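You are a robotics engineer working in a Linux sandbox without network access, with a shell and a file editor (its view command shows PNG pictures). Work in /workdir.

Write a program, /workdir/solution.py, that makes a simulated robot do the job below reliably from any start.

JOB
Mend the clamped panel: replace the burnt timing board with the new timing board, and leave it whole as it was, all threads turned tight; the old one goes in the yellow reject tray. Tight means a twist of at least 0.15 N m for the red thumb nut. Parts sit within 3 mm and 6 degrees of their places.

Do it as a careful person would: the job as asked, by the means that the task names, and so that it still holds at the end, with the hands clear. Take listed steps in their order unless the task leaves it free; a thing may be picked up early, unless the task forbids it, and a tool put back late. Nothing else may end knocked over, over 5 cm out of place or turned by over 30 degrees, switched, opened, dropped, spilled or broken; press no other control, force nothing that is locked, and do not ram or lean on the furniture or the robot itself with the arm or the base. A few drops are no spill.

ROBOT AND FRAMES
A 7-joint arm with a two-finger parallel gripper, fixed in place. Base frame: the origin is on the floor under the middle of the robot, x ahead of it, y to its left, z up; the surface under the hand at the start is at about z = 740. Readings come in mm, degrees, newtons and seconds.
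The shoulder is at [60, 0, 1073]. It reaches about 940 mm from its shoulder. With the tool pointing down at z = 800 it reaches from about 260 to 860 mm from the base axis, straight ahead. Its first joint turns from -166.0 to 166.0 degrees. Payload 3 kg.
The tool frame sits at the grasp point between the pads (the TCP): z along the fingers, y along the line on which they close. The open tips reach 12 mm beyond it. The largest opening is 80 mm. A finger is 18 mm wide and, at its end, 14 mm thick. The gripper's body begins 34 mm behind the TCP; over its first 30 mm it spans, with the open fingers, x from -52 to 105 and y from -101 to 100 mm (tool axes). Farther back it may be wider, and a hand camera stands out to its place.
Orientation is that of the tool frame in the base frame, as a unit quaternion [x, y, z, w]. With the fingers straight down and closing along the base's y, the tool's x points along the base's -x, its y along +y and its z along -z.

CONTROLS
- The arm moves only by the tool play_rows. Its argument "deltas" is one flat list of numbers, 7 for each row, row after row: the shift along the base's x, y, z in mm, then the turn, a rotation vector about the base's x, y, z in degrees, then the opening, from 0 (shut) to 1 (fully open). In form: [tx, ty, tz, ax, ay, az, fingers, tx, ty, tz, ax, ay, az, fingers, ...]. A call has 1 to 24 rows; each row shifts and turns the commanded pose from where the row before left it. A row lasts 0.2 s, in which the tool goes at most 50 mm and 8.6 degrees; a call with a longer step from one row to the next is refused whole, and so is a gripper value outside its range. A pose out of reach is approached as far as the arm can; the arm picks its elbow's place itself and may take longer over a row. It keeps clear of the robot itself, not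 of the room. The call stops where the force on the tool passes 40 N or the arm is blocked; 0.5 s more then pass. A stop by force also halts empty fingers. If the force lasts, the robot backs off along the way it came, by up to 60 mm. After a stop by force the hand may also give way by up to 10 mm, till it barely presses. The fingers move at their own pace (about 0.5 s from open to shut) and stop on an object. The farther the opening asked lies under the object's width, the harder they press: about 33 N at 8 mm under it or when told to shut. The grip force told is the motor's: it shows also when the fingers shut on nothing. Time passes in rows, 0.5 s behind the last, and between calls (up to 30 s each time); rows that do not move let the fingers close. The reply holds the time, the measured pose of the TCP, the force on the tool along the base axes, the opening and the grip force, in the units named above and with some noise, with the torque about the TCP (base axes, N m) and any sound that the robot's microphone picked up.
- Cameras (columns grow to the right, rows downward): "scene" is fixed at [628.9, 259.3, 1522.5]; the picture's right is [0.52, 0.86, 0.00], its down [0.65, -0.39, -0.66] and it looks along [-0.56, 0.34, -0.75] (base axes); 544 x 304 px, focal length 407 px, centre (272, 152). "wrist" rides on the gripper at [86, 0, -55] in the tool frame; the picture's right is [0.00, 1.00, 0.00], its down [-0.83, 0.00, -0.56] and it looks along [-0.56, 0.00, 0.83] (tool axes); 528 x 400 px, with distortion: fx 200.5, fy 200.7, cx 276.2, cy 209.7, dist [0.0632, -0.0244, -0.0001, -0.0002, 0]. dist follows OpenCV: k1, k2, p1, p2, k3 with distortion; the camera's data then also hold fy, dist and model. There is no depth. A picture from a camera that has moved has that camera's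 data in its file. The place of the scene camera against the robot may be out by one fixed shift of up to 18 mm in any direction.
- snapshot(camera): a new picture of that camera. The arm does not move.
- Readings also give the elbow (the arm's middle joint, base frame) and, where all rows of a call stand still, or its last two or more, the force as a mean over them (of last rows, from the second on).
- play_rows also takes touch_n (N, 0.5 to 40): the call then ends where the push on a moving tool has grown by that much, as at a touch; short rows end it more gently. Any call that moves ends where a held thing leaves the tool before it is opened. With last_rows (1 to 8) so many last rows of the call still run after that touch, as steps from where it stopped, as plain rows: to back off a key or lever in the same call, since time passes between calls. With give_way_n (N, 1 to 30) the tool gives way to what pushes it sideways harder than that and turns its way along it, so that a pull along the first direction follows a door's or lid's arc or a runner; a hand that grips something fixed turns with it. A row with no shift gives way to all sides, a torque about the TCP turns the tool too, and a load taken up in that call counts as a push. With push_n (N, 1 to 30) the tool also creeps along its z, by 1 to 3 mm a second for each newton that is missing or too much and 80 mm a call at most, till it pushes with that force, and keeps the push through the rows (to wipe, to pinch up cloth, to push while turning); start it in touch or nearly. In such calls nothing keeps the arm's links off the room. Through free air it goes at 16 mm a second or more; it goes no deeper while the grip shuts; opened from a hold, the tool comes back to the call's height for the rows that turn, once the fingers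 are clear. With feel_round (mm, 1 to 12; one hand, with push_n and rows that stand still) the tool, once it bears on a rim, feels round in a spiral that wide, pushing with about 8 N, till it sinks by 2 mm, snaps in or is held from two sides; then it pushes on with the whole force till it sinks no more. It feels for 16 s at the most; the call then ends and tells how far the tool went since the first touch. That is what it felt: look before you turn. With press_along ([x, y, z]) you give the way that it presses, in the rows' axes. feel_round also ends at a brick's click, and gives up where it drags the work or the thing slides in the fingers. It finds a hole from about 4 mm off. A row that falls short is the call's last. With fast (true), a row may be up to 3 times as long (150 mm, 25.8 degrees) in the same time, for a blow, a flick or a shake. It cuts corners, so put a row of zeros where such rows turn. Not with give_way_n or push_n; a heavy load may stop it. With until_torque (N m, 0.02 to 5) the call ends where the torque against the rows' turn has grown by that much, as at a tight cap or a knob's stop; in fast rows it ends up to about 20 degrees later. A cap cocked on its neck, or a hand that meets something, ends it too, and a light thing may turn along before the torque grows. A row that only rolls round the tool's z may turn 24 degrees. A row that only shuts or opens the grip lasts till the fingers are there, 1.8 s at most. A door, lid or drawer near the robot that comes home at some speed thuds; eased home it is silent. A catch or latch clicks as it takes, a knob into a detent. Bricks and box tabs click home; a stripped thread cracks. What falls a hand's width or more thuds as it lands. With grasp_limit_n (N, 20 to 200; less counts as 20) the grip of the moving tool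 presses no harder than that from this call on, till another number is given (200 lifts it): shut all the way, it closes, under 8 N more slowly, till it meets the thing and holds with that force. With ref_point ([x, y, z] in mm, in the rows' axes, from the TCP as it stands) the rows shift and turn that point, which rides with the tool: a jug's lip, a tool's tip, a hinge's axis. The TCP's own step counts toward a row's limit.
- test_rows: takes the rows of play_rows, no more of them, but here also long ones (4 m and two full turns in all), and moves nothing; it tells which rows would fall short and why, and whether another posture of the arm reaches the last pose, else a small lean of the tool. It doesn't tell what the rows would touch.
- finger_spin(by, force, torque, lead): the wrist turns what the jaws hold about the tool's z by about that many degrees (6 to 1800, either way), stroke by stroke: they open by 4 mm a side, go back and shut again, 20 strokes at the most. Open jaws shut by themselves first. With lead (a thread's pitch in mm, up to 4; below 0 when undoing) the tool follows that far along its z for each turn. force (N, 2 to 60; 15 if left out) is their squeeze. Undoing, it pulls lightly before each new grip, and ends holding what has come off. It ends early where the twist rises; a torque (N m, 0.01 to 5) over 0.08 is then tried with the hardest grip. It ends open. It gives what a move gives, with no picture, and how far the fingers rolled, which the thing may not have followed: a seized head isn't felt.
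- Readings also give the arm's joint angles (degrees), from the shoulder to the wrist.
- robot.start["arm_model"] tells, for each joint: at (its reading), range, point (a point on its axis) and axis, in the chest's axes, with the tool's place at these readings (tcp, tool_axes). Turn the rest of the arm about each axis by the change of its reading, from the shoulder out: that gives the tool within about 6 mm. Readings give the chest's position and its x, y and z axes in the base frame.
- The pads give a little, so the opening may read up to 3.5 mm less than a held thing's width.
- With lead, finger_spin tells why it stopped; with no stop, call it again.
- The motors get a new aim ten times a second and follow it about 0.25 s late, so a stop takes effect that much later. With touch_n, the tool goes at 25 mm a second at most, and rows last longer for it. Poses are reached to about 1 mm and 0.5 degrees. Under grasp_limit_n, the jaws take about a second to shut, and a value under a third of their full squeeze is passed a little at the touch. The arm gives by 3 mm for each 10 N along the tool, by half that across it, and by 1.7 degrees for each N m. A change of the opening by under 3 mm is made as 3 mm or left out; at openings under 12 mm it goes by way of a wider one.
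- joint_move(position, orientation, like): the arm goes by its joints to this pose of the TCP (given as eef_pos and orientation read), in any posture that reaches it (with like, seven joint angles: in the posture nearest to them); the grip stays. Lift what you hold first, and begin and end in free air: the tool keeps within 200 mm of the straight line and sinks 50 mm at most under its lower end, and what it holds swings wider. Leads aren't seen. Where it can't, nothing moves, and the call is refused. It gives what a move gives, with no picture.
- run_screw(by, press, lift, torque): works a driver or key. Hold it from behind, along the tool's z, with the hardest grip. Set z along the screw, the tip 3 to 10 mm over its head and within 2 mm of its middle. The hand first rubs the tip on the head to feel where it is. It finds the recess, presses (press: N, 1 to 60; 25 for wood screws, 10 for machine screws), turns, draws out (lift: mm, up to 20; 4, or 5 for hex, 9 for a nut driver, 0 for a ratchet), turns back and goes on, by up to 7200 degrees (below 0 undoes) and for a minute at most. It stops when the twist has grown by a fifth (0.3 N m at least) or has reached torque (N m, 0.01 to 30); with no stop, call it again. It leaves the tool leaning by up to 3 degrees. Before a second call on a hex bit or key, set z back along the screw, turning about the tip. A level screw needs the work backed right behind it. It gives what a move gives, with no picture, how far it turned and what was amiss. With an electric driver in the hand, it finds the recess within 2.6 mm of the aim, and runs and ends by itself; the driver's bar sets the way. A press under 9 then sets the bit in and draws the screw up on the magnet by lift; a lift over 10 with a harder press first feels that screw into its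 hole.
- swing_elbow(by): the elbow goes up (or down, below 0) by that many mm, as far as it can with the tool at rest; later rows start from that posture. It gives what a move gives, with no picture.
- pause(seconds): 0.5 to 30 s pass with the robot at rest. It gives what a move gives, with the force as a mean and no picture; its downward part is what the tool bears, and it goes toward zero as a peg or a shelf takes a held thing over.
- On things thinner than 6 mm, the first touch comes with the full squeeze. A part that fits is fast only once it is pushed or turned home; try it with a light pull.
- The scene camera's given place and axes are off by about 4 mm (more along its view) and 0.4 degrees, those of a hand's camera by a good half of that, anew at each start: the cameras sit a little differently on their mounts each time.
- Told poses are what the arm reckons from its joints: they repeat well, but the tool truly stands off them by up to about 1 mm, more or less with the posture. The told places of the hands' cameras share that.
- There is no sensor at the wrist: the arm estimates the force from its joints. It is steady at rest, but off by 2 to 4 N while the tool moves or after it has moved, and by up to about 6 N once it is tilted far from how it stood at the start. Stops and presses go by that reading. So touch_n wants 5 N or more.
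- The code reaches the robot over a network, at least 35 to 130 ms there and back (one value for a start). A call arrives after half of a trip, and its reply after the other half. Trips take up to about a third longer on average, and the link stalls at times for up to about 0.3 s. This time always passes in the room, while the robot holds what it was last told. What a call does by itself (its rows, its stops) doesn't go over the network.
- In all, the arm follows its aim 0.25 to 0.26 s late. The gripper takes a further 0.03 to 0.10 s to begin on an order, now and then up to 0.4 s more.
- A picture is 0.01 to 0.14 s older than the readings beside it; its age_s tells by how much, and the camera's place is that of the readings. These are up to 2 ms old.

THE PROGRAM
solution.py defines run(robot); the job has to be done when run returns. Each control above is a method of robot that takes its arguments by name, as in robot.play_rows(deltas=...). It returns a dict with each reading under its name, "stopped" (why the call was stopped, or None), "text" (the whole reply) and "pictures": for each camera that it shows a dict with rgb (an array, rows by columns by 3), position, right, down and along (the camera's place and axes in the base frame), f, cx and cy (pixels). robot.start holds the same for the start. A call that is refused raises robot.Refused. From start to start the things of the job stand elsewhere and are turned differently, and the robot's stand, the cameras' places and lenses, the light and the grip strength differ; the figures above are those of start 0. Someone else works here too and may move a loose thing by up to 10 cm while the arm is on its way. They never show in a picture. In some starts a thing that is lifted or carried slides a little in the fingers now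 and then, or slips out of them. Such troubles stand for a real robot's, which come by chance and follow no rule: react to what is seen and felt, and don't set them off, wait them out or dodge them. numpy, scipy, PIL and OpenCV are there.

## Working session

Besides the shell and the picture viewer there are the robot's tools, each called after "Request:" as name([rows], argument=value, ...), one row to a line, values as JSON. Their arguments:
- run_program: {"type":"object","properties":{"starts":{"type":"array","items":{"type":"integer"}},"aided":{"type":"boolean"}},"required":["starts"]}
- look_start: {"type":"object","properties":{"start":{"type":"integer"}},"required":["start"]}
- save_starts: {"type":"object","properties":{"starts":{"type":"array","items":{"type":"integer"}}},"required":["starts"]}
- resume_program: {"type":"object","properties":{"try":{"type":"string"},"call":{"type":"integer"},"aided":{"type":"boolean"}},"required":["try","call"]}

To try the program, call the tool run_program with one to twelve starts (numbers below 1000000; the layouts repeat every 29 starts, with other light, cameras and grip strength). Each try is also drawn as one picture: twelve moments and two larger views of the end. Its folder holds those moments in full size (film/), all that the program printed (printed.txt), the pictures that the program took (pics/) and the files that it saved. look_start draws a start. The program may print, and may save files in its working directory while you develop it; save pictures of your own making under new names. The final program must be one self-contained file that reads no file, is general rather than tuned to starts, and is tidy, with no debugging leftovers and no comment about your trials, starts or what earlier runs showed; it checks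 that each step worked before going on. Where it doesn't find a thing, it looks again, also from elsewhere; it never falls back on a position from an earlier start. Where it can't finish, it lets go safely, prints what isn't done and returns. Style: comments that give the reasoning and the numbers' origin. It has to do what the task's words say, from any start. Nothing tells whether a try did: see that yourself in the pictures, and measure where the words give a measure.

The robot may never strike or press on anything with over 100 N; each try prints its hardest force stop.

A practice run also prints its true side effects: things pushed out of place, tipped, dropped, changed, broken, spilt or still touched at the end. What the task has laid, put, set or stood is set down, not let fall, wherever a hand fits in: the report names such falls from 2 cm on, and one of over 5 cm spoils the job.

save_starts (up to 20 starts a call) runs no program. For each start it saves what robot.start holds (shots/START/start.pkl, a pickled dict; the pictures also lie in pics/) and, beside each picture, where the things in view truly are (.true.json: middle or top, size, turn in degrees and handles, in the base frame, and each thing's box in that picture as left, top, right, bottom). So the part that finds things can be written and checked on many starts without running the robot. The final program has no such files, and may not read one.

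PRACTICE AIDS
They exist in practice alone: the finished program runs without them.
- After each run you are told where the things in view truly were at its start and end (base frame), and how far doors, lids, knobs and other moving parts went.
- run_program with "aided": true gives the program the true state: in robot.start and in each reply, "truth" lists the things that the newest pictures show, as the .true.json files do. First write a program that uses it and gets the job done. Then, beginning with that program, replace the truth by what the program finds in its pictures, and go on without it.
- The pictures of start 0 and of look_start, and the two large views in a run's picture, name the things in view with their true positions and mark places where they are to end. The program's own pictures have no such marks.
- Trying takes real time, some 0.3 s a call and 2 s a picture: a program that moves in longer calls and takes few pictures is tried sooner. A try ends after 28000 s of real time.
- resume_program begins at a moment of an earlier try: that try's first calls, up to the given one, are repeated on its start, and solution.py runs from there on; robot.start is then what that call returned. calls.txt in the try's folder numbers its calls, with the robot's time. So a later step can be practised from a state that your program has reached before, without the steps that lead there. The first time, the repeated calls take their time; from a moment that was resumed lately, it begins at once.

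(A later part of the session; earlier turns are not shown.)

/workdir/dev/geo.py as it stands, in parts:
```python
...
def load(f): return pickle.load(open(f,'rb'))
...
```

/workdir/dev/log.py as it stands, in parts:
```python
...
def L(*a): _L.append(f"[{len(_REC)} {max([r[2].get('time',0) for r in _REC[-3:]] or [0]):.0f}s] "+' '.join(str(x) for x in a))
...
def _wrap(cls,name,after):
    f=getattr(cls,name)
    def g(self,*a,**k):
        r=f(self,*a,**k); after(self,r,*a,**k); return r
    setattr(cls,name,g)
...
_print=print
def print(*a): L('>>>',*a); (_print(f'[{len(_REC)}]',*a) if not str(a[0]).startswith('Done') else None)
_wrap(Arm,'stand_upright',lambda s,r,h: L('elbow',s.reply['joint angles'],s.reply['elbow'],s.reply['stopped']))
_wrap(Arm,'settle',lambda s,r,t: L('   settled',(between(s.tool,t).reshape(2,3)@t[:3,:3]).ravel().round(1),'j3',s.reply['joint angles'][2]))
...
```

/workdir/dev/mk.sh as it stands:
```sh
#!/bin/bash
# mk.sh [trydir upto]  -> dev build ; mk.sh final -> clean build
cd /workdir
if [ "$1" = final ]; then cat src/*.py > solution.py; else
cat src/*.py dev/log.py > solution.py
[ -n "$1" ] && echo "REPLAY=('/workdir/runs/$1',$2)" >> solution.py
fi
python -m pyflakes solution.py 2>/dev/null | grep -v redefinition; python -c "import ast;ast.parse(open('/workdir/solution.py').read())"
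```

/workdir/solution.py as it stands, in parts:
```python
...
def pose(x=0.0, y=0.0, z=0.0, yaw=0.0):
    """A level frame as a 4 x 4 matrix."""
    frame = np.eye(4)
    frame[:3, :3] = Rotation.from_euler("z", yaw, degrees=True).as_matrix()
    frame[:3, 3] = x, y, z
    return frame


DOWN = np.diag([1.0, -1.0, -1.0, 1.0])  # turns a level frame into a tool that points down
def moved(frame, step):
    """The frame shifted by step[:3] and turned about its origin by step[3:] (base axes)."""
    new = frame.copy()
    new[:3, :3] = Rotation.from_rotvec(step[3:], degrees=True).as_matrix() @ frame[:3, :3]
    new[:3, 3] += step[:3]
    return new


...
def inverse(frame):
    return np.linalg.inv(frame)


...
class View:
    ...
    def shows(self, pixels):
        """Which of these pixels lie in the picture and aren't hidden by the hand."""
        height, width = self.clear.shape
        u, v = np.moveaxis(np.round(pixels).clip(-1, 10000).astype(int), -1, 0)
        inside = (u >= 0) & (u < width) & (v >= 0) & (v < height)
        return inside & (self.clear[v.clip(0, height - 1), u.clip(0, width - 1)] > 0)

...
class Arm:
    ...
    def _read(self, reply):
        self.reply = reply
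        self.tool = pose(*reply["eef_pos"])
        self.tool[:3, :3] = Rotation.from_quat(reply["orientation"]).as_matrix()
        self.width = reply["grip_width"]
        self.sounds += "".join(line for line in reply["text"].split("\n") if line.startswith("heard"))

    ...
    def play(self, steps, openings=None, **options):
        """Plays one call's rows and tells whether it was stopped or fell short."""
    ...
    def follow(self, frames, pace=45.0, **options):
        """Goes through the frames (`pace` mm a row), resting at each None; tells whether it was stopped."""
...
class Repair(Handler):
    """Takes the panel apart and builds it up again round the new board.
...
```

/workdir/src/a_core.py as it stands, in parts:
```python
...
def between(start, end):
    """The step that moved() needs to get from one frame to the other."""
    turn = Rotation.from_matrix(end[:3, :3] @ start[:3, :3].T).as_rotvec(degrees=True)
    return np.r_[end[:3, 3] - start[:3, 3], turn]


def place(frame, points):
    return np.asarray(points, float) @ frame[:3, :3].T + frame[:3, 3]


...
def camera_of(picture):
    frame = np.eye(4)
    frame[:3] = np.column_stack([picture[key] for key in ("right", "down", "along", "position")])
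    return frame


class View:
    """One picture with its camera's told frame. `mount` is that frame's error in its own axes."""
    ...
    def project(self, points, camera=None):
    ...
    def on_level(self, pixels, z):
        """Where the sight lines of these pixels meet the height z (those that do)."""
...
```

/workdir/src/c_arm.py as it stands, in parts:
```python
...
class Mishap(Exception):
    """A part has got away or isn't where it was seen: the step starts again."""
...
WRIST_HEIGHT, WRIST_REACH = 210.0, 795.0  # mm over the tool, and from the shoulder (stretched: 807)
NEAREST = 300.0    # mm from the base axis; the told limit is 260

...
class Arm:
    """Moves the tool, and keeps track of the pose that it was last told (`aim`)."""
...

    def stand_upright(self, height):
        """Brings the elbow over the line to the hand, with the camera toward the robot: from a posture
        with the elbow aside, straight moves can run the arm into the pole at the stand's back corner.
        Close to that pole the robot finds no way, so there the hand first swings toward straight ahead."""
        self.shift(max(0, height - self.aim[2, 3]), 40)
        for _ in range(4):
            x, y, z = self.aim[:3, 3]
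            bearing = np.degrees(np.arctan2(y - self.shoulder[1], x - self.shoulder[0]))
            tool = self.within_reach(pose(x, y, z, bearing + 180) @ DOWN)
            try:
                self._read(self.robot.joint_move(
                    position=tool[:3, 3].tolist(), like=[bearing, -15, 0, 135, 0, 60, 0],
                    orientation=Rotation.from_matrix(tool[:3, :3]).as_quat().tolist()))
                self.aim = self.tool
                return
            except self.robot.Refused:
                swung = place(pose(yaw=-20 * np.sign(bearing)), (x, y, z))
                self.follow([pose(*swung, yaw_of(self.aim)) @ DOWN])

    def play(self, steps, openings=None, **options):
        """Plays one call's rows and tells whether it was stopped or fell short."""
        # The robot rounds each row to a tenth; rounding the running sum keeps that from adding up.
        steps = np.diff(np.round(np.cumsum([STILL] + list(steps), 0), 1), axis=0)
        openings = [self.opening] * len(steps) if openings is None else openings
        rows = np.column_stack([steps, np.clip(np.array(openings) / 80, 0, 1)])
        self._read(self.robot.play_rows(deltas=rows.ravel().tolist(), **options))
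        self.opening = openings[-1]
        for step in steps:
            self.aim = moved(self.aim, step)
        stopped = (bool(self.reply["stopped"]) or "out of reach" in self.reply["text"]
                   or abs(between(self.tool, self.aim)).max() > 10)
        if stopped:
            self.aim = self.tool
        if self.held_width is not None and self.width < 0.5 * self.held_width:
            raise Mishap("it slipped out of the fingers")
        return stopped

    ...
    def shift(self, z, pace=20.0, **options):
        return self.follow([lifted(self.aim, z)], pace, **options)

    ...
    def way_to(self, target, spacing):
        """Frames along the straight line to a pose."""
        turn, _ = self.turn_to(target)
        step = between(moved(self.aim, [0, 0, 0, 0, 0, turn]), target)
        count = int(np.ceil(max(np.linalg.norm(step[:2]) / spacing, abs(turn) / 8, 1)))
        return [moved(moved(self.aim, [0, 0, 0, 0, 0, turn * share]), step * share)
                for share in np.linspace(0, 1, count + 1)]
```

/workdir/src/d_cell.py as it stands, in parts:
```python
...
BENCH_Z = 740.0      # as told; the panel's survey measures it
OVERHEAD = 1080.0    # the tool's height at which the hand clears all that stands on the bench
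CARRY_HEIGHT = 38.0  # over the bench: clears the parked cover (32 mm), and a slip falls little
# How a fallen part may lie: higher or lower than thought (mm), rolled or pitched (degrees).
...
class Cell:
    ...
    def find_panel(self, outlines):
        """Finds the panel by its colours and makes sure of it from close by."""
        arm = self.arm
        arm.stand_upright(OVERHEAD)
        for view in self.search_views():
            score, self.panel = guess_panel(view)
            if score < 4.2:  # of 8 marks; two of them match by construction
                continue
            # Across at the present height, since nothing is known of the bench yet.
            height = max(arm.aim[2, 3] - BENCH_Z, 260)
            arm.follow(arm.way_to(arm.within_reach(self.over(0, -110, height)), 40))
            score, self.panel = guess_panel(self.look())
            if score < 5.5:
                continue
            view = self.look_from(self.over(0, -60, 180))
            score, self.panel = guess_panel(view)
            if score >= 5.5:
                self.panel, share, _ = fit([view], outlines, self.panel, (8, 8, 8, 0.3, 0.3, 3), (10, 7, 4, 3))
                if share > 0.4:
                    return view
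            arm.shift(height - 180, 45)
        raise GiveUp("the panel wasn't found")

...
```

```bash
cd /workdir; for s in 6 13; do dev/lg 020_start$s | head; python - <<E
import pickle
R=pickle.load(open('runs/020_start$s/rec.pkl','rb'))['rec']
for r in R[:7]: print(r[0],r[2].get('eef_pos'),r[2].get('joint angles'))
E
done
```

```text
[1 2s] . {} p [-61.1, 379.2, 1110.8] F [1.1, -1.3, 0.5] Tz -0.14 w 79.9 [] OUT OF REACH
[2 3s] . {} p [-61.2, 379.2, 1110.7] F [1.0, -1.2, -0.1] Tz -0.14 w 79.9 [] OUT OF REACH
[3 4s] . {} p [-61.2, 379.2, 1110.7] F [1.2, -1.2, -0.1] Tz -0.15 w 79.9 [] OUT OF REACH
[4 5s] . {} p [-61.2, 379.2, 1110.7] F [1.1, -1.1, -0.2] Tz -0.16 w 79.9 [] OUT OF REACH
[4 5s] elbow [14.7, -85.7, 55.2, 134.2, 61.4, 110.7, 53.8] [-259.1, -12.9, 1144.0] None
[5 6s] . {} p [-61.2, 379.2, 1110.7] F [0.9, -1.4, 0.0] Tz -0.16 w 79.9 [] OUT OF REACH
[7 6s] . {} p [-61.2, 379.2, 1110.7] F [1.1, -1.2, -0.3] Tz -0.15 w 79.9 [] OUT OF REACH
[9 10s] . {} p [4.3, 507.9, 1053.2] F [2.6, -1.2, 0.5] Tz -0.26 w 79.9 [] OUT OF REACH
[10 11s] . {} p [4.2, 508.0, 1059.3] F [1.2, -1.7, -0.7] Tz -0.36 w 79.9 [] OUT OF REACH
[11 12s] . {} p [4.2, 508.0, 1059.2] F [1.5, -1.5, -0.7] Tz -0.35 w 79.9 [] OUT OF REACH
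play_rows [-61.1, 379.2, 1110.8] [14.6, -85.7, 55.2, 134.2, 61.4, 110.7, 53.8]
play_rows [-61.2, 379.2, 1110.7] [14.7, -85.7, 55.2, 134.2, 61.4, 110.7, 53.8]
play_rows [-61.2, 379.2, 1110.7] [14.7, -85.7, 55.2, 134.2, 61.4, 110.7, 53.8]
play_rows [-61.2, 379.2, 1110.7] [14.7, -85.7, 55.2, 134.2, 61.4, 110.7, 53.8]
play_rows [-61.2, 379.2, 1110.7] [14.7, -85.7, 55.2, 134.2, 61.4, 110.7, 53.8]
snapshot None None
play_rows [-61.2, 379.2, 1110.7] [14.7, -85.7, 55.2, 134.2, 61.4, 110.7, 53.8]
[3 5s] . {} p [-60.4, 409.2, 1080.5] F [-0.4, 1.4, -0.5] Tz -0.13 w 80.0 [] OUT OF REACH
[4 6s] . {} p [-60.8, 409.1, 1080.4] F [-0.4, 1.3, -0.5] Tz -0.13 w 80.0 [] OUT OF REACH
[5 7s] . {} p [-60.8, 409.1, 1080.5] F [-0.4, 1.3, -0.5] Tz -0.12 w 80.0 [] OUT OF REACH
[5 7s] elbow [6.4, -94.5, 57.9, 132.1, 70.7, 116.4, 51.0] [-264.1, 34.1, 1092.0] None
[6 9s] . {} p [-9.1, 510.4, 1080.0] F [0.9, 0.1, -0.6] Tz -0.07 w 80.0 [] OUT OF REACH
[8 10s] . {} p [-9.0, 510.3, 1080.0] F [1.3, 0.3, -0.7] Tz -0.11 w 80.0 [] OUT OF REACH
[9 11s] . {} p [-9.1, 510.0, 1082.6] F [0.6, 1.9, -0.2] Tz -0.2 w 80.0 [] OUT OF REACH
[10 11s] . {} p [-9.1, 510.1, 1082.5] F [0.7, 1.9, -0.2] Tz -0.19 w 80.0 [] OUT OF REACH
[11 12s] . {} p [-9.1, 510.1, 1082.5] F [0.6, 1.9, -0.3] Tz -0.19 w 80.0 [] OUT OF REACH
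[12 13s] . {} p [-9.1, 510.1, 1082.5] F [0.6, 1.9, -0.2] Tz -0.2 w 80.0 [] OUT OF REACH
play_rows [-252.6, 335.8, 1080.7] [58.3, -41.8, 64.0, 131.8, 38.6, 73.7, 102.5]
play_rows [-122.4, 402.2, 1080.0] [31.5, -60.2, 64.6, 132.8, 51.9, 86.4, 73.0]
play_rows [-60.4, 409.2, 1080.5] [6.4, -94.5, 57.9, 132.1, 70.7, 116.4, 50.9]
play_rows [-60.8, 409.1, 1080.4] [6.4, -94.5, 57.9, 132.1, 70.7, 116.4, 51.0]
play_rows [-60.8, 409.1, 1080.5] [6.4, -94.5, 57.9, 132.1, 70.7, 116.4, 51.0]
play_rows [-9.1, 510.4, 1080.0] [-7.4, -81.2, 66.5, 117.5, 70.5, 106.2, 11.8]
snapshot None None
```

```bash
cd /workdir; cat src/*.py > solution.py; cat >> solution.py <<'E'

def run(robot):
    job=Repair(robot); arm=job.arm
    def J(tag):
        t=[l for l in arm.reply['text'].split('\n') if 'reach' in l]
        print(tag,np.round(arm.reply['joint angles']).astype(int).tolist(),np.round(arm.reply['elbow']).astype(int).tolist(),np.round(arm.reply['eef_pos']).astype(int).tolist(),t[0][45:] if t else '')
    def jm(tool,like,tag):
        try:
            arm._read(robot.joint_move(position=tool[:3,3].tolist(),orientation=Rotation.from_matrix(tool[:3,:3]).as_quat().tolist(),like=like)); arm.aim=arm.tool
            J(tag); return True
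        except robot.Refused as e:
            print(tag,'refused'); return False
    J('start')
    T=pose(200,450,1100,250)@DOWN
    for i in range(3):
        arm._read(robot.swing_elbow(by=20)); J('swing')
    for i in range(4):
        if jm(T,[72,-15,0,135,0,60,0],'jm'): break
        arm.aim=arm.tool
        arm.play([[30,0,0,0,0,8]]); J('step')
        arm._read(robot.swing_elbow(by=60)); J('swing')
E
```

```text
(no output)
```

Request:
run_program(starts=[6,13], aided=true)

```text
start 6: the program ran to its end; ended at 11 s after 15 calls; force stops 0; side effects: none; picture: runs/021_start6/film.png
truly, at the start (base frame, mm): new timing board middle [330.0, 550.0, 761.0], turned -6.0 degrees; shield cover middle [80.0, 691.0, 789.0], turned 0.0 degrees; red thumb nut middle [33.0, 713.0, 797.0], turned 0.0 degrees; red thumb nut middle [127.0, 713.0, 797.0], turned 0.0 degrees; yellow reject tray top [320.0, 733.0, 744.0], turned 180.0 degrees
truly, at the end (base frame, mm): new timing board middle [330.0, 550.0, 761.0], turned -6.0 degrees; shield cover middle [80.0, 691.0, 789.0], turned 0.0 degrees; red thumb nut middle [33.0, 713.0, 797.0], turned 0.0 degrees; red thumb nut middle [127.0, 713.0, 797.0], turned 0.0 degrees; yellow reject tray top [320.0, 733.0, 744.0], turned 180.0 degrees
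start [55, -44, 52, 136, 34, 77, 89] [-99, -115, 1334] [-138, 364, 1111] 
swing [58, -42, 50, 136, 32, 76, 91] [-87, -113, 1342] [-139, 364, 1111] 
swing [58, -42, 50, 136, 32, 76, 91] [-87, -113, 1342] [-138, 364, 1111] 
swing [58, -42, 50, 136, 32, 76, 91] [-87, -113, 1342] [-138, 364, 1111] 
jm refused
step [51, -48, 51, 138, 37, 80, 75] [-118, -117, 1321] [-109, 364, 1111] 
swing [51, -48, 51, 138, 37, 80, 75] [-118, -117, 1321] [-109, 364, 1111] n: row 1
jm refused
step [40, -59, 54, 139, 44, 87, 56] [-170, -105, 1280] [-79, 364, 1110] 
swing [40, -58, 54, 139, 44, 87, 56] [-170, -105, 1280] [-79, 364, 1110] n: row 1
jm refused
step [26, -74, 55, 138, 53, 99, 38] [-231, -65, 1206] [-56, 364, 1110] n: row 1 (row 1: the arm would meet the robot's body; short by 8.0 mm and 2.0 degrees)
swing [26, -74, 55, 138, 53, 99, 38] [-231, -65, 1206] [-56, 364, 1110] n: row 1
jm refused
step [26, -74, 55, 138, 53, 99, 38] [-231, -65, 1206] [-56, 364, 1110] n: row 1 (row 1: the arm would meet the robot's body; short by 30.0 mm and 8.0 degrees)
swing [26, -74, 55, 138, 53, 99, 38] [-231, -65, 1206] [-56, 364, 1110] n: row 1

start 13: the program ran to its end; ended at 12 s after 15 calls; force stops 0; side effects: none; picture: runs/021_start13/film.png
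truly, at the start (base frame, mm): new timing board middle [214.0, 527.0, 761.0], turned 27.0 degrees; shield cover middle [30.0, 691.0, 789.0], turned 0.0 degrees; amber cable link middle [0.0, 673.0, 780.0], turned 0.0 degrees; amber cable link middle [60.0, 673.0, 780.0], turned 0.0 degrees; red thumb nut middle [-17.0, 713.0, 797.0], turned 0.0 degrees; red thumb nut middle [77.0, 713.0, 797.0], turned 0.0 degrees; yellow reject tray top [270.0, 733.0, 744.0], turned 180.0 degrees
truly, at the end (base frame, mm): new timing board middle [214.0, 527.0, 761.0], turned 27.0 degrees; shield cover middle [30.0, 691.0, 789.0], turned 0.0 degrees; amber cable link middle [0.0, 673.0, 780.0], turned 0.0 degrees; amber cable link middle [60.0, 673.0, 780.0], turned 0.0 degrees; red thumb nut middle [-17.0, 713.0, 797.0], turned 0.0 degrees; red thumb nut middle [77.0, 713.0, 797.0], turned 0.0 degrees; yellow reject tray top [270.0, 733.0, 744.0], turned 180.0 degrees
start [57, -41, 67, 134, 40, 70, 102] [-103, -113, 1332] [-252, 336, 1052] 
swing [61, -36, 65, 135, 35, 66, 106] [-80, -101, 1350] [-252, 336, 1052] 
swing [69, -29, 60, 136, 28, 63, 111] [-48, -81, 1371] [-252, 336, 1052] 
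swing [80, -22, 50, 136, 19, 60, 118] [-13, -56, 1386] [-252, 336, 1052] 
jm refused
step [83, -25, 45, 140, 20, 60, 106] [-8, -72, 1384] [-222, 336, 1052] 
swing [92, -22, 36, 140, 15, 58, 110] [14, -56, 1391] [-222, 336, 1052] n: row 1
jm refused
step [75, -32, 49, 142, 26, 62, 90] [-31, -99, 1370] [-192, 336, 1052] 
swing [75, -32, 49, 142, 26, 62, 90] [-31, -99, 1370] [-193, 336, 1052] n: row 1
jm refused
step [61, -44, 56, 144, 38, 70, 68] [-91, -132, 1331] [-162, 336, 1052] 
swing [61, -44, 56, 144, 38, 70, 68] [-91, -132, 1331] [-162, 336, 1052] n: row 1
jm refused
step [60, -47, 54, 146, 38, 71, 56] [-96, -137, 1325] [-133, 335, 1052] 
swing [60, -47, 54, 146, 38, 71, 56] [-96, -137, 1325] [-133, 336, 1052] n: row 1
```

```bash
cd /workdir; cat > /tmp/a.py <<'E'
exec(open('src/a_core.py').read())
import pickle
np.set_printoptions(precision=0,suppress=True,linewidth=200)
A=[];b=[]
for k,px in ((13,(370,150)),(16,(598-544,400-304)),(6,(45,160)),(9,(552-544,120))):
    s=pickle.load(open(f'shots/{k}/start.pkl','rb')); sc=s['pictures']['scene']; C=camera_of(sc)
    d=C[:3,:3]@[(px[0]-sc['cx'])/sc['f'],(px[1]-sc['cy'])/sc['f'],1]; n=np.array([-d[1],d[0]])/np.hypot(d[0],d[1]); A.append(n); b.append(n@C[:2,3])
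    print(k,[round(C[1,3]+(x-C[0,3])*d[1]/d[0]) for x in (-200,-100,0)], np.array(s['arm_model']['point'])[3:].tolist())
print(np.linalg.lstsq(np.array(A),np.array(b),rcond=None)[:2])
E
python /tmp/a.py
cat src/*.py > solution.py; cat >> solution.py <<'E'

def run(robot):
    job=Repair(robot); arm=job.arm
    x,y,z=arm.tool[:3,3]
    def t(tag,*pts):
        last=arm.tool; rows=[]
        for p in pts:
            F=pose(*p)@DOWN; rows+=list(between(last,F))+[1]; last=F
        r=robot.test_rows(deltas=[float(v) for v in rows]); print(tag,r['text'][:230].replace('\n',' | '))
    for h in (1250,1400,1500):
        t(f'up{h}',(x,y,h,180),(100,450,h,225),(100,550,1100,270))
    t('out',(x-60,y+220,1150,180),(100,620,1150,225))
E
```

```text
13 [150, 201, 252] [[-103.2, -113.1, 259.3], [-234.1, 249.8, 185.9], [-234.1, 249.8, 185.9], [-252.3, 336.0, 78.9]]
16 [144, 126, 107] [[-6.3, 9.4, 319.6], [-6.5, 382.5, 197.0], [-6.5, 382.5, 197.0], [-2.1, 470.5, 90.0]]
6 [187, 190, 192] [[-99.0, -114.7, 261.2], [-139.7, 275.6, 244.5], [-139.7, 275.6, 244.5], [-138.6, 363.9, 137.6]]
9 [177, 198, 218] [[-26.2, 12.6, 314.8], [-50.4, 394.6, 226.6], [-50.4, 394.6, 226.6], [-50.6, 482.5, 119.6]]
(array([-202.,  165.]), array([1227.]))
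```

Request:
run_program(starts=[6,13], aided=true)

```text
start 6: the program ran to its end; ended at 0 s after 4 calls; force stops 0; side effects: none; picture: runs/022_start6/film.png
truly, at the start (base frame, mm): new timing board middle [330.0, 550.0, 761.0], turned -6.0 degrees; shield cover middle [80.0, 691.0, 789.0], turned 0.0 degrees; red thumb nut middle [33.0, 713.0, 797.0], turned 0.0 degrees; red thumb nut middle [127.0, 713.0, 797.0], turned 0.0 degrees; yellow reject tray top [320.0, 733.0, 744.0], turned 180.0 degrees
truly, at the end (base frame, mm): new timing board middle [330.0, 550.0, 761.0], turned -6.0 degrees; shield cover middle [80.0, 691.0, 789.0], turned 0.0 degrees; red thumb nut middle [33.0, 713.0, 797.0], turned 0.0 degrees; red thumb nut middle [127.0, 713.0, 797.0], turned 0.0 degrees; yellow reject tray top [320.0, 733.0, 744.0], turned 180.0 degrees
up1250 would fall short: row 2, 3 (row 2: the arm would meet the robot's body; short by 211.0 mm and 37.0 degrees; another posture of the arm reaches the last pose)
up1400 would fall short: row 1, 2, 3 (row 1: the arm would meet the robot's body; short by 145.0 mm and 0.0 degrees; another posture of the arm reaches the last pose)
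up1500 would fall short: row 1, 2, 3 (row 1: the arm would meet the robot's body; short by 243.0 mm and 0.0 degrees; another posture of the arm reaches the last pose)
out would fall short: row 1, 2 (row 1: the arm would meet the robot's body; short by 41.0 mm and 0.0 degrees; another posture of the arm reaches the last pose)

start 13: the program ran to its end; ended at 0 s after 4 calls; force stops 0; side effects: none; picture: runs/022_start13/film.png
truly, at the start (base frame, mm): new timing board middle [214.0, 527.0, 761.0], turned 27.0 degrees; shield cover middle [30.0, 691.0, 789.0], turned 0.0 degrees; amber cable link middle [0.0, 673.0, 780.0], turned 0.0 degrees; amber cable link middle [60.0, 673.0, 780.0], turned 0.0 degrees; red thumb nut middle [-17.0, 713.0, 797.0], turned 0.0 degrees; red thumb nut middle [77.0, 713.0, 797.0], turned 0.0 degrees; yellow reject tray top [270.0, 733.0, 744.0], turned 180.0 degrees
truly, at the end (base frame, mm): new timing board middle [214.0, 527.0, 761.0], turned 27.0 degrees; shield cover middle [30.0, 691.0, 789.0], turned 0.0 degrees; amber cable link middle [0.0, 673.0, 780.0], turned 0.0 degrees; amber cable link middle [60.0, 673.0, 780.0], turned 0.0 degrees; red thumb nut middle [-17.0, 713.0, 797.0], turned 0.0 degrees; red thumb nut middle [77.0, 713.0, 797.0], turned 0.0 degrees; yellow reject tray top [270.0, 733.0, 744.0], turned 180.0 degrees
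up1250 would fall short: row 1, 2, 3 (row 1: the arm would meet the robot's body; short by 12.0 mm and 0.0 degrees; another posture of the arm reaches the last pose)
up1400 would fall short: row 1, 2, 3 (row 1: the arm would meet the robot's body; short by 162.0 mm and 0.0 degrees; another posture of the arm reaches the last pose)
up1500 would fall short: row 1, 2, 3 (row 1: the arm would meet the robot's body; short by 261.0 mm and 0.0 degrees; another posture of the arm reaches the last pose)
out would fall short: row 1, 2 (row 1: the arm would meet the robot's body; short by 25.0 mm and 0.0 degrees; another posture of the arm reaches the last pose)
```

```bash
cd /workdir; cat src/*.py > solution.py; cat >> solution.py <<'E'

def run(robot):
    job=Repair(robot); arm=job.arm
    for i,(p,yaw,tilt) in enumerate([((480,330,1150),20,35),((480,330,1250),20,55)]):
        T=pose(*p,yaw)@moved(np.eye(4),[0,0,0,0,tilt,0])@DOWN
        try:
            r=robot.joint_move(position=T[:3,3].tolist(),orientation=Rotation.from_matrix(T[:3,:3]).as_quat().tolist())
            print(r['joint angles']); robot.snapshot(camera='wrist')
        except robot.Refused as e: print(e)
E
```

```text
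(no output)
```

Request:
run_program(starts=[14], aided=true)

```text
start 14: the program ran to its end; ended at 6 s after 3 calls; force stops 0; side effects: none; picture: runs/023_start14/film.png
truly, at the start (base frame, mm): new timing board middle [452.0, 547.0, 761.0], turned -12.0 degrees; shield cover middle [180.0, 641.0, 789.0], turned 0.0 degrees; red thumb nut middle [133.0, 663.0, 797.0], turned 0.0 degrees; red thumb nut middle [227.0, 663.0, 797.0], turned 0.0 degrees; yellow reject tray top [420.0, 683.0, 744.0], turned -180.0 degrees; board rest middle [452.0, 547.0, 749.0], turned -12.0 degrees; yellow reject tray middle [420.0, 683.0, 751.0], turned 0.0 degrees; small brown carton left bottom flap middle [630.0, 493.0, 748.0], turned to 0.0 degrees (shut 90.0, open 0.0); small brown carton left wall middle [630.0, 573.0, 748.0], turned to 2.0 degrees (shut 90.0, open 0.0); small brown carton front bottom flap middle [665.0, 489.0, 742.0], turned to 0.0 degrees (shut 90.0, open 0.0)
truly, at the end (base frame, mm): new timing board middle [452.0, 547.0, 761.0], turned -12.0 degrees; shield cover middle [180.0, 641.0, 789.0], turned 0.0 degrees; red thumb nut middle [133.0, 663.0, 797.0], turned 0.0 degrees; red thumb nut middle [227.0, 663.0, 797.0], turned 0.0 degrees; yellow reject tray top [420.0, 683.0, 744.0], turned -180.0 degrees
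truly, parts that move: small brown carton left bottom flap turns from 90 (shut) to 0 (open) degrees: 0 at the start, 0 to 0 on the way, 0 at the end; small brown carton left wall turns from 90 (shut) to 0 (open) degrees: 2 at the start, 2 to 2 on the way, 2 at the end; small brown carton front bottom flap turns from 90 (shut) to 0 (open) degrees: 0 at the start, 0 to 0 on the way, 0 at the end
[-9.0, 30.3, 58.7, 79.0, -8.1, 115.4, -148.5]
it found no way there; nothing moved
```

```bash
cd /workdir; ls runs/023_start14/pics; python - <<'E'
import cv2,numpy as np,glob
ims=[cv2.imread(f) for f in sorted(glob.glob('/workdir/runs/023_start14/pics/*wrist.png'))][-2:]
cv2.imwrite('/workdir/pics/m.png',np.clip(np.hstack(ims)*1.5,0,255).astype(np.uint8))
E
```

```text
000_scene.json
000_scene.png
000_wrist.json
000_wrist.png
003_wrist.json
003_wrist.png
```

View /workdir/pics/m.png

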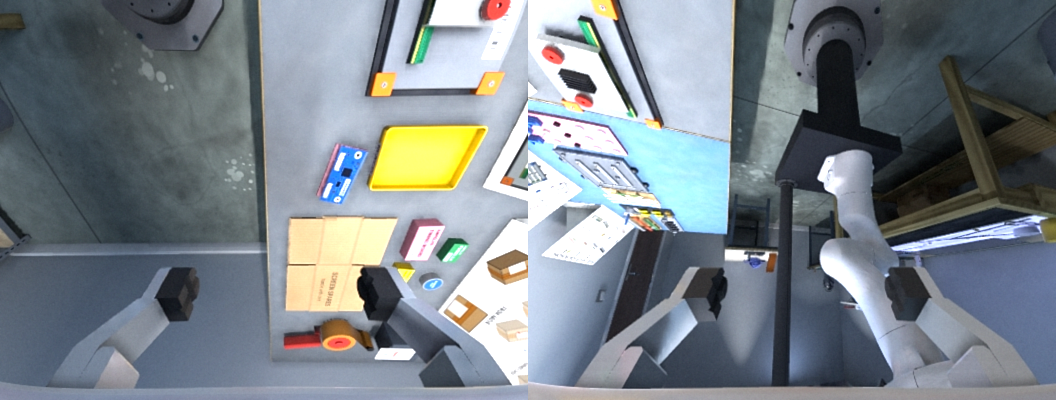

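```bash
cd /workdir; cat > /tmp/a.py <<'E'
exec(open('src/a_core.py').read())
import pickle,json
np.set_printoptions(precision=0,suppress=True,linewidth=200)
j=json.load(open('runs/023_start14/pics/003_wrist.json')); j['rgb']=cv2.imread('runs/023_start14/pics/003_wrist.png')
v=View(j,camera_of(j)); print(v.on_level([(258,184),(249,186),(280,112),(373,150),(320,175)],740))
for z in (1000,1200,1300,1400): print(z,v.project([[-204,165,z],[-130,185,z]]).ravel())
def fk(m,q):
    T=np.eye(4); pts=[]
    for a,q0,p,ax in zip(q,m['at'],m['point'],m['axis']):
        R=Rotation.from_rotvec(np.array(ax)*(a-q0),degrees=True).as_matrix(); M=np.eye(4); M[:3,:3]=R; M[:3,3]=p-R@p; pts.append(place(T,p)+[0,0,1073]); T=T@M
    return pts[3],pts[4]
m=pickle.load(open('shots/6/start.pkl','rb'))['arm_model']
for q in ([55,-44,52,136,34,77,89],[58,-42,50,136,32,76,91],[40,-58,54,139,44,87,56],[26,-74,55,138,53,99,38],[-7.6,-79,64,114,68,108,-1],[14.7,-85.7,55,134,61,110,54],[57,-41,67,134,40,70,102],[92,-22,36,140,15,58,110],[75,-32,49,142,26,62,90],[61,-44,56,144,38,70,68],[6.4,-94.5,57.9,132,70,116,51]):
    e,w=fk(m,q); print(q,e,w,[e+(w-e)*(y-e[1])/(w[1]-e[1]) for y in (165,)])
E
python /tmp/a.py
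```

```text
[[-171.  174.  740.]
 [-203.  206.  740.]
 [ 214.  221.  740.]
 [ 173. -111.  740.]
 [ -16.  -36.  740.]]
1000 [256. 246. 256. 242.]
1200 [254. 302. 253. 304.]
1300 [252. 335. 252. 341.]
1400 [251. 373. 250. 383.]
[55, -44, 52, 136, 34, 77, 89] [ -98. -113. 1336.] [-139.  278. 1318.] [array([-127.,  165., 1323.])]
[58, -42, 50, 136, 32, 76, 91] [ -85. -112. 1343.] [-136.  276. 1321.] [array([-122.,  165., 1327.])]
[40, -58, 54, 139, 44, 87, 56] [-168. -105. 1282.] [-104.  281. 1313.] [array([-123.,  165., 1304.])]
[26, -74, 55, 138, 53, 99, 38] [-231.  -67. 1206.] [-101.  287. 1318.] [array([-146.,  165., 1279.])]
[-7.6, -79, 64, 114, 68, 108, -1] [-231.  114. 1169.] [ -75.  441. 1319.] [array([-206.,  165., 1192.])]
[14.7, -85.7, 55, 134, 61, 110, 54] [-259.  -14. 1144.] [-114.  307. 1319.] [array([-178.,  165., 1242.])]
[57, -41, 67, 134, 40, 70, 102] [-103. -112. 1333.] [-233.  252. 1262.] [array([-202.,  165., 1279.])]
[92, -22, 36, 140, 15, 58, 110] [  14.  -58. 1391.] [-180.  258. 1261.] [array([-123.,  165., 1300.])]
[75, -32, 49, 142, 26, 62, 90] [ -32. -101. 1370.] [-173.  248. 1261.] [array([-140.,  165., 1287.])]
[61, -44, 56, 144, 38, 70, 68] [ -90. -130. 1332.] [-157.  250. 1257.] [array([-142.,  165., 1274.])]
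[6.4, -94.5, 57.9, 132, 70, 116, 51] [-264.   34. 1092.] [-117.  341. 1288.] [array([-201.,  165., 1176.])]
```

```bash
cd /workdir; cat src/*.py > solution.py; cat >> solution.py <<'E'

def run(robot):
    job=Repair(robot); arm=job.arm
    rng=np.random.default_rng(1)
    def F(p): return pose(*p[:3])@moved(np.eye(4),[0,0,0,p[4],p[5],0])@pose(yaw=p[3])@DOWN
    def t(pts):
        last=arm.tool; rows=[]
        for p in pts:
            rows+=list(between(last,F(p)))+[1]; last=F(p)
        try: return robot.test_rows(deltas=[float(v) for v in rows])['text']
        except robot.Refused as e: return 'would fall short: row 1 refused'
    s=np.r_[arm.tool[:3,3],180,0,0]; goal=np.array([150,500,1100,250,0,0.])
    print(t([s+[0,0,5,0,0,0]])[:100])
    tree=[[]]; found=[]; n=0
    while n<700 and len(found)<8:
        path=tree[rng.integers(len(tree))] if rng.random()<.7 else []
        if len(path)>2: continue
        last=path[-1] if path else s
        p=last+rng.normal(size=6)*[110,110,110,50,20,20]*rng.choice([.5,1,1.3]); p[2]=np.clip(p[2],880,1500); p=p.round()
        r=t(path+[p,goal]); n+=1
        if 'fall short' not in r: found.append(path+[p]); print('FOUND',n,[q.astype(int).tolist() for q in path+[p]])
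        else:
            rows=[int(v) for v in r.split('row ')[1].split('(')[0].replace('refused','').replace(',',' ').split() if v.isdigit()]
            if rows and min(rows)==len(path)+2: tree.append(path+[p])
    P=np.array([p[-1] for p in tree[1:]]); print(n,len(tree),P.min(0),P.max(0))
E
```

```text
(no output)
```

Request:
run_program(starts=[6,13], aided=true)

```text
start 6: the program ran to its end; ended at 35 s after 701 calls; force stops 0; side effects: none; picture: runs/024_start6/film.png
truly, at the start (base frame, mm): new timing board middle [330.0, 550.0, 761.0], turned -6.0 degrees; shield cover middle [80.0, 691.0, 789.0], turned 0.0 degrees; red thumb nut middle [33.0, 713.0, 797.0], turned 0.0 degrees; red thumb nut middle [127.0, 713.0, 797.0], turned 0.0 degrees; yellow reject tray top [320.0, 733.0, 744.0], turned 180.0 degrees
truly, at the end (base frame, mm): new timing board middle [330.0, 550.0, 761.0], turned -6.0 degrees; shield cover middle [80.0, 691.0, 789.0], turned 0.0 degrees; red thumb nut middle [33.0, 713.0, 797.0], turned 0.0 degrees; red thumb nut middle [127.0, 713.0, 797.0], turned 0.0 degrees; yellow reject tray top [320.0, 733.0, 744.0], turned 180.0 degrees
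every row is in reach
700 309 [-547. -116.  880.  110.  -58.  -89.] [  79.  653. 1437.  449.   60.   54.]

start 13: the program ran to its end; ended at 58 s after 701 calls; force stops 0; side effects: none; picture: runs/024_start13/film.png
truly, at the start (base frame, mm): new timing board middle [214.0, 527.0, 761.0], turned 27.0 degrees; shield cover middle [30.0, 691.0, 789.0], turned 0.0 degrees; amber cable link middle [0.0, 673.0, 780.0], turned 0.0 degrees; amber cable link middle [60.0, 673.0, 780.0], turned 0.0 degrees; red thumb nut middle [-17.0, 713.0, 797.0], turned 0.0 degrees; red thumb nut middle [77.0, 713.0, 797.0], turned 0.0 degrees; yellow reject tray top [270.0, 733.0, 744.0], turned 180.0 degrees
truly, at the end (base frame, mm): new timing board middle [214.0, 527.0, 761.0], turned 27.0 degrees; shield cover middle [30.0, 691.0, 789.0], turned 0.0 degrees; amber cable link middle [0.0, 673.0, 780.0], turned 0.0 degrees; amber cable link middle [60.0, 673.0, 780.0], turned 0.0 degrees; red thumb nut middle [-17.0, 713.0, 797.0], turned 0.0 degrees; red thumb nut middle [77.0, 713.0, 797.0], turned 0.0 degrees; yellow reject tray top [270.0, 733.0, 744.0], turned 180.0 degrees
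every row is in reach
700 386 [-680. -112.  880.   -9.  -67. -110.] [  42.  671. 1409.  414.  103.   83.]
```

```bash
cd /workdir; cat src/*.py > solution.py; cat >> solution.py <<'E'

def run(robot):
    job=Repair(robot); arm=job.arm
    rng=np.random.default_rng(1)
    pic=robot.start['pictures']['wrist']
    def F(p): return pose(*p[:3])@moved(np.eye(4),[0,0,0,p[4],p[5],0])@pose(yaw=p[3])@DOWN
    def t(Fs):
        last=arm.tool; rows=[]
        for f in Fs:
            rows+=list(between(last,f))+[1]; last=f
        try: return robot.test_rows(deltas=[float(v) for v in rows])['text']
        except robot.Refused as e: return 'would fall short: row 1 refused'
    s=np.r_[arm.tool[:3,3],180,0,0]; n=0; shots=0
    for i in range(20000):
        p=s+rng.normal(size=6)*[90,90,90,150,45,45]
        if p[2]<1000: continue
        v=View(pic,F(p)@job.camera_in_tool); X=np.array([[-171,174,1280.],[-171,174,1100]])
        if place(inverse(v.camera),X)[:,2].min()<130 or not v.shows(v.project(X)).all() or v.project(X)[:,1].max()>330: continue
        Fs=[F(s+(p-s)*k/4) for k in range(1,5)]; n+=1
        if 'fall short' not in t(Fs):
            arm.follow(Fs+[None]); robot.snapshot(camera='wrist'); robot.snapshot(camera='scene'); print(n,p.round(),arm.reply['joint angles'],arm.reply['elbow']); shots+=1
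            arm.follow(Fs[::-1][1:]+[F(s),None])
            if shots==2: break
        if n>300: break
E
```

```text
(no output)
```

Request:
run_program(starts=[6], aided=true)

```text
start 6: the program ran to its end; ended at 26 s after 69 calls; force stops 0; side effects: none; picture: runs/025_start6/film.png
truly, at the start (base frame, mm): new timing board middle [330.0, 550.0, 761.0], turned -6.0 degrees; shield cover middle [80.0, 691.0, 789.0], turned 0.0 degrees; red thumb nut middle [33.0, 713.0, 797.0], turned 0.0 degrees; red thumb nut middle [127.0, 713.0, 797.0], turned 0.0 degrees; yellow reject tray top [320.0, 733.0, 744.0], turned 180.0 degrees
truly, at the end (base frame, mm): new timing board middle [330.0, 550.0, 761.0], turned -6.0 degrees; shield cover middle [80.0, 691.0, 789.0], turned 0.0 degrees; red thumb nut middle [33.0, 713.0, 797.0], turned 0.0 degrees; red thumb nut middle [127.0, 713.0, 797.0], turned 0.0 degrees; yellow reject tray top [320.0, 733.0, 744.0], turned 180.0 degrees
52 [ -81.  261. 1080.   50.  -84.   24.] [-6.4, -91.6, 87.2, 116.1, -0.1, 163.6, 112.4] [-244.9, 116.8, 1067.9]
59 [-234.  258. 1298.  345.  -32.  -27.] [31.4, -28.6, 81.4, 81.0, 15.1, 142.4, -54.8] [-102.3, -3.2, 1356.0]
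```

```bash
cd /workdir; ls runs/025_start6/pics; python - <<'E'
import cv2,numpy as np,glob
ims=[cv2.imread(f) for f in sorted(glob.glob('/workdir/runs/025_start6/pics/*wrist.png'))][-2:]
cv2.imwrite('/workdir/pics/m.png',np.clip(np.hstack(ims)*1.5,0,255).astype(np.uint8))
E
```

```text
000_scene.json
000_scene.png
000_wrist.json
000_wrist.png
055_wrist.json
055_wrist.png
056_scene.json
056_scene.png
069_wrist.json
069_wrist.png
070_scene.json
070_scene.png
```

View /workdir/pics/m.png

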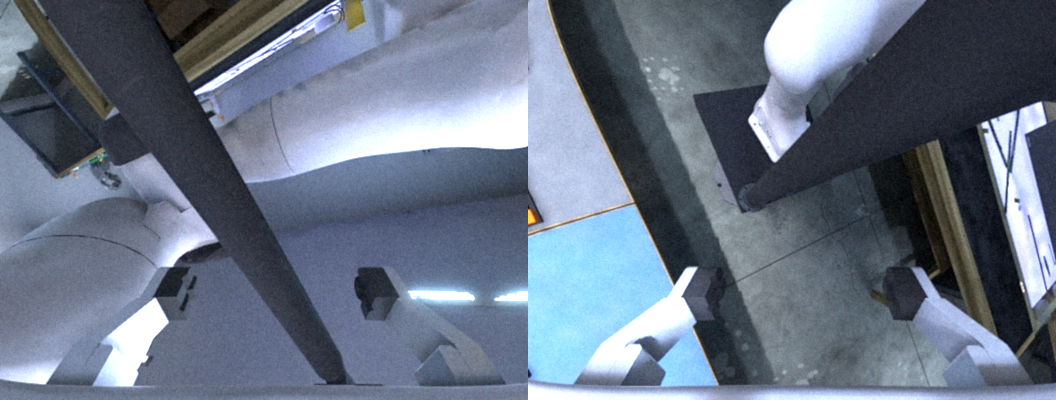

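```bash
cd /workdir; cat > /tmp/a.py <<'E'
exec(open('src/a_core.py').read())
import pickle,json
np.set_printoptions(precision=0,suppress=True,linewidth=200)
def V(n):
    j=json.load(open(f'runs/025_start6/pics/{n}_wrist.json')); j['rgb']=cv2.imread(f'runs/025_start6/pics/{n}_wrist.png'); return View(j,camera_of(j))
def ray(v,px):
    lens=np.array([[v.focal[0],0,v.centre[0]],[0,v.focal[1],v.centre[1]],[0,0,1]])
    f=cv2.undistortPoints(np.array([[px]],float),lens,v.dist)[0,0]; d=v.camera[:3,:3]@np.r_[f,1]; return d/np.linalg.norm(d)
a,b=V('055'),V('069')
print(a.camera[:3,3],b.camera[:3,3],'foot',b.on_level([(220,197),(167,94),(213,211)],740))
A=[];B=[]
for v,pxs in ((a,[(105,20),(190,160),(325,365)]),(b,[(235,185),(350,110),(450,40)])):
    for px in pxs:
        d=ray(v,px); n=np.array([-d[1],d[0]])/np.hypot(*d[:2]); A.append(n); B.append(n@v.camera[:2,3]); print(np.degrees(np.arctan2(d[1],d[0])).round(),end=' ')
P=np.linalg.lstsq(np.array(A),np.array(B),rcond=None)[0]; print(P)
d=ray(a,(345,382)); print('top',a.camera[:3,3]+d*np.linalg.norm(P-a.camera[:2,3])/np.hypot(*d[:2]))
E
python /tmp/a.py
```

```text
[ -33.  309. 1004.] [-187.  277. 1386.] foot [[-155.  184.  740.]
 [ 164.  210.  740.]
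 [-188.  220.  740.]]
-133.0 -135.0 -135.0 -71.0 -75.0 -75.0 [-159.  180.]
top [-151.  172. 1490.]
```

```bash
cd /workdir; python - <<'E'
p='src/c_arm.py'; s=open(p).read()
old=s[s.index("    def stand_upright"):s.index("    def play(")]
s=s.replace(old,'')
s+='''
    def tool_at(self, joints):
        """The tool's pose at these joint angles, by the arm's model."""
        model = self.robot.start["arm_model"]
        chain = pose(*self.robot.start["chest position"])
        for angle, point, axis in zip(np.subtract(joints, model["at"]), model["point"], model["axis"]):
            chain = chain @ moved(pose(*point), np.r_[0, 0, 0, angle * np.array(axis)]) @ inverse(pose(*point))
        tool = pose(*model["tcp"])
        tool[:3, :3] = Rotation.from_matrix(np.transpose(model["tool_axes"])).as_matrix()
        return chain @ tool

    def take_posture(self, joints):
        """Goes to these joint angles in parts of 60 degrees; false where the robot finds no way."""
        start = self.reply["joint angles"]
        count = int(np.ceil(abs(np.subtract(joints, start)).max() / 60))
        for like in np.linspace(start, joints, count + 1)[1:]:
            tool = self.tool_at(like)
            try:
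                self._read(self.robot.joint_move(position=tool[:3, 3].tolist(), like=like.tolist(),
                                                 orientation=Rotation.from_matrix(tool[:3, :3]).as_quat().tolist()))
            except self.robot.Refused:
                return False
            self.aim = self.tool
        return True

    def get_ready(self):
        """Takes a plain posture, elbow up, with the hand over all that stands on the bench.

        The arm may begin hooked behind the pole on its stand (at x -160, y 180; 1.5 m high). It then
        draws the hand back round the pole, and turns to the front while it stands nearly upright.
        """
        self.shift(max(0, OVERHEAD - self.aim[2, 3]), 40)
        x, y, z = self.aim[:3, 3]
        bearing = np.degrees(np.arctan2(y - self.shoulder[1], x - self.shoulder[0]))
        ready = [min(bearing, 80), -18, 0, 135, 0, 63, 0]
        if self.take_posture(ready):
            return
        for tool in (pose(-380, 380, z, -90), pose(-420, 0, z, 0)):
            self.follow(self.way_to(tool @ DOWN, 40))
        postures = ([150, -15, 35, 130, 0, 60, 0], [150, -10, 35, 30, 0, 60, 0], [80, -10, 0, 30, 0, 60, 0], ready)
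        if not all(self.take_posture(joints) for joints in postures):
            raise Mishap("the arm doesn't get past the pole on its stand")
'''
s=s.replace("NEAREST = 300.0 ","OVERHEAD = 1080.0  # the tool's height that clears the instruction boards (1005 mm) on the bench\nNEAREST = 300.0 ")
open(p,'w').write(s)
p='src/d_cell.py'; s=open(p).read()
s=s.replace("OVERHEAD = 1080.0    # the tool's height at which the hand clears all that stands on the bench\n","").replace("arm.stand_upright(OVERHEAD)","arm.get_ready()")
open(p,'w').write(s)
p='dev/log.py'; s=open(p).read()
s=s.replace("_wrap(Arm,'stand_upright',lambda s,r,h: L('elbow',","_wrap(Arm,'take_posture',lambda s,r,h: L('posture',r,s.reply['eef_pos'],")
open(p,'w').write(s)
E
dev/mk.sh; cat >> solution.py <<'E'
Repair.steps=lambda s: [('x',s.arm.get_ready)]
Repair.attempt=lambda s,n,f: f()
E
python - <<'E'
import pickle,numpy as np,types
exec(open('/workdir/solution.py').read())
for k in (6,19):
    r=types.SimpleNamespace(start=pickle.load(open(f'/workdir/shots/{k}/start.pkl','rb'))); r.start.setdefault('text',''); a=Arm(r)
    _print(between(a.tool,a.tool_at(r.start['joint angles'])),a.tool_at([0,-18,0,135,0,63,0])[:3].round(2).tolist())
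E
```

```text
[-0.56 -0.34 -0.56 -0.07 -0.01  0.07] [[-1.0, -0.0, 0.0, 508.43], [-0.0, 1.0, 0.0, -0.09], [-0.0, 0.0, -1.0, 1091.07]]
[ 0.12 -0.39 -0.29 -0.04  0.09 -0.08] [[-1.0, 0.0, -0.0, 508.37], [0.0, 1.0, -0.0, -0.11], [0.0, -0.0, -1.0, 1091.21]]
```

Request:
run_program(starts=[6,13], aided=true)

```text
start 6: the program ran to its end; ended at 21 s after 10 calls; force stops 0; side effects: none; picture: runs/026_start6/film.png
truly, at the start (base frame, mm): new timing board middle [330.0, 550.0, 761.0], turned -6.0 degrees; shield cover middle [80.0, 691.0, 789.0], turned 0.0 degrees; red thumb nut middle [33.0, 713.0, 797.0], turned 0.0 degrees; red thumb nut middle [127.0, 713.0, 797.0], turned 0.0 degrees; yellow reject tray top [320.0, 733.0, 744.0], turned 180.0 degrees
truly, at the end (base frame, mm): new timing board middle [330.0, 550.0, 761.0], turned -6.0 degrees; shield cover middle [80.0, 691.0, 789.0], turned 0.0 degrees; red thumb nut middle [33.0, 713.0, 797.0], turned 0.0 degrees; red thumb nut middle [127.0, 713.0, 797.0], turned 0.0 degrees; yellow reject tray top [320.0, 733.0, 744.0], turned 180.0 degrees
end

start 13: the program ran to its end; ended at 22 s after 11 calls; force stops 0; side effects: none; picture: runs/026_start13/film.png
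truly, at the start (base frame, mm): new timing board middle [214.0, 527.0, 761.0], turned 27.0 degrees; shield cover middle [30.0, 691.0, 789.0], turned 0.0 degrees; amber cable link middle [0.0, 673.0, 780.0], turned 0.0 degrees; amber cable link middle [60.0, 673.0, 780.0], turned 0.0 degrees; red thumb nut middle [-17.0, 713.0, 797.0], turned 0.0 degrees; red thumb nut middle [77.0, 713.0, 797.0], turned 0.0 degrees; yellow reject tray top [270.0, 733.0, 744.0], turned 180.0 degrees
truly, at the end (base frame, mm): new timing board middle [214.0, 527.0, 761.0], turned 27.0 degrees; shield cover middle [30.0, 691.0, 789.0], turned 0.0 degrees; amber cable link middle [0.0, 673.0, 780.0], turned 0.0 degrees; amber cable link middle [60.0, 673.0, 780.0], turned 0.0 degrees; red thumb nut middle [-17.0, 713.0, 797.0], turned 0.0 degrees; red thumb nut middle [77.0, 713.0, 797.0], turned 0.0 degrees; yellow reject tray top [270.0, 733.0, 744.0], turned 180.0 degrees
end
```

```bash
cd /workdir; for s in 6 13; do dev/lg 026_start$s | head -12; done
```

```text
[0 0s] posture False [-138.5, 364.0, 1110.7] [55.2, -44.4, 52.0, 136.2, 34.5, 77.4, 89.2] [-99.1, -115.2, 1333.9] None
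[3 8s] posture True [-427.0, -37.6, 1090.7] [146.8, -15.5, 37.9, 129.9, 1.3, 60.0, -0.8] [49.8, -54.0, 1395.0] None
[5 12s] posture True [-227.0, -104.9, 1897.6] [139.5, -10.9, 38.8, 29.2, 7.3, 60.5, -1.6] [24.0, -37.0, 1395.0] None
[6 15s] posture True [106.5, 264.8, 1910.2] [86.6, -9.9, -3.1, 29.8, -3.8, 60.1, 0.5] [66.1, 26.0, 1397.9] None
[8 19s] posture True [137.6, 441.2, 1091.1] [80.1, -18.1, -0.1, 135.1, -0.1, 62.9, -0.1] [57.0, -19.1, 1399.0] None
[8 19s] >>> Done: x
[1 1s] posture False [-252.6, 335.9, 1080.2] [58.2, -41.7, 64.0, 131.8, 38.6, 73.6, 102.5] [-100.0, -117.1, 1333.0] None
[4 9s] posture True [-426.6, -37.1, 1091.2] [146.8, -15.6, 37.9, 129.9, 1.2, 60.1, -1.0] [51.0, -55.0, 1395.1] None
[6 14s] posture True [-226.6, -105.5, 1897.3] [139.3, -11.5, 37.9, 29.8, 8.8, 60.3, -1.9] [25.9, -38.0, 1395.9] None
[7 16s] posture True [106.8, 264.4, 1910.4] [86.5, -9.9, -3.1, 29.8, -3.6, 60.1, 0.6] [66.3, 25.9, 1398.1] None
[9 21s] posture True [138.1, 441.7, 1091.6] [80.4, -18.0, -0.3, 134.9, -0.2, 63.1, 0.4] [56.8, -19.0, 1399.0] None
[9 21s] >>> Done: x
```

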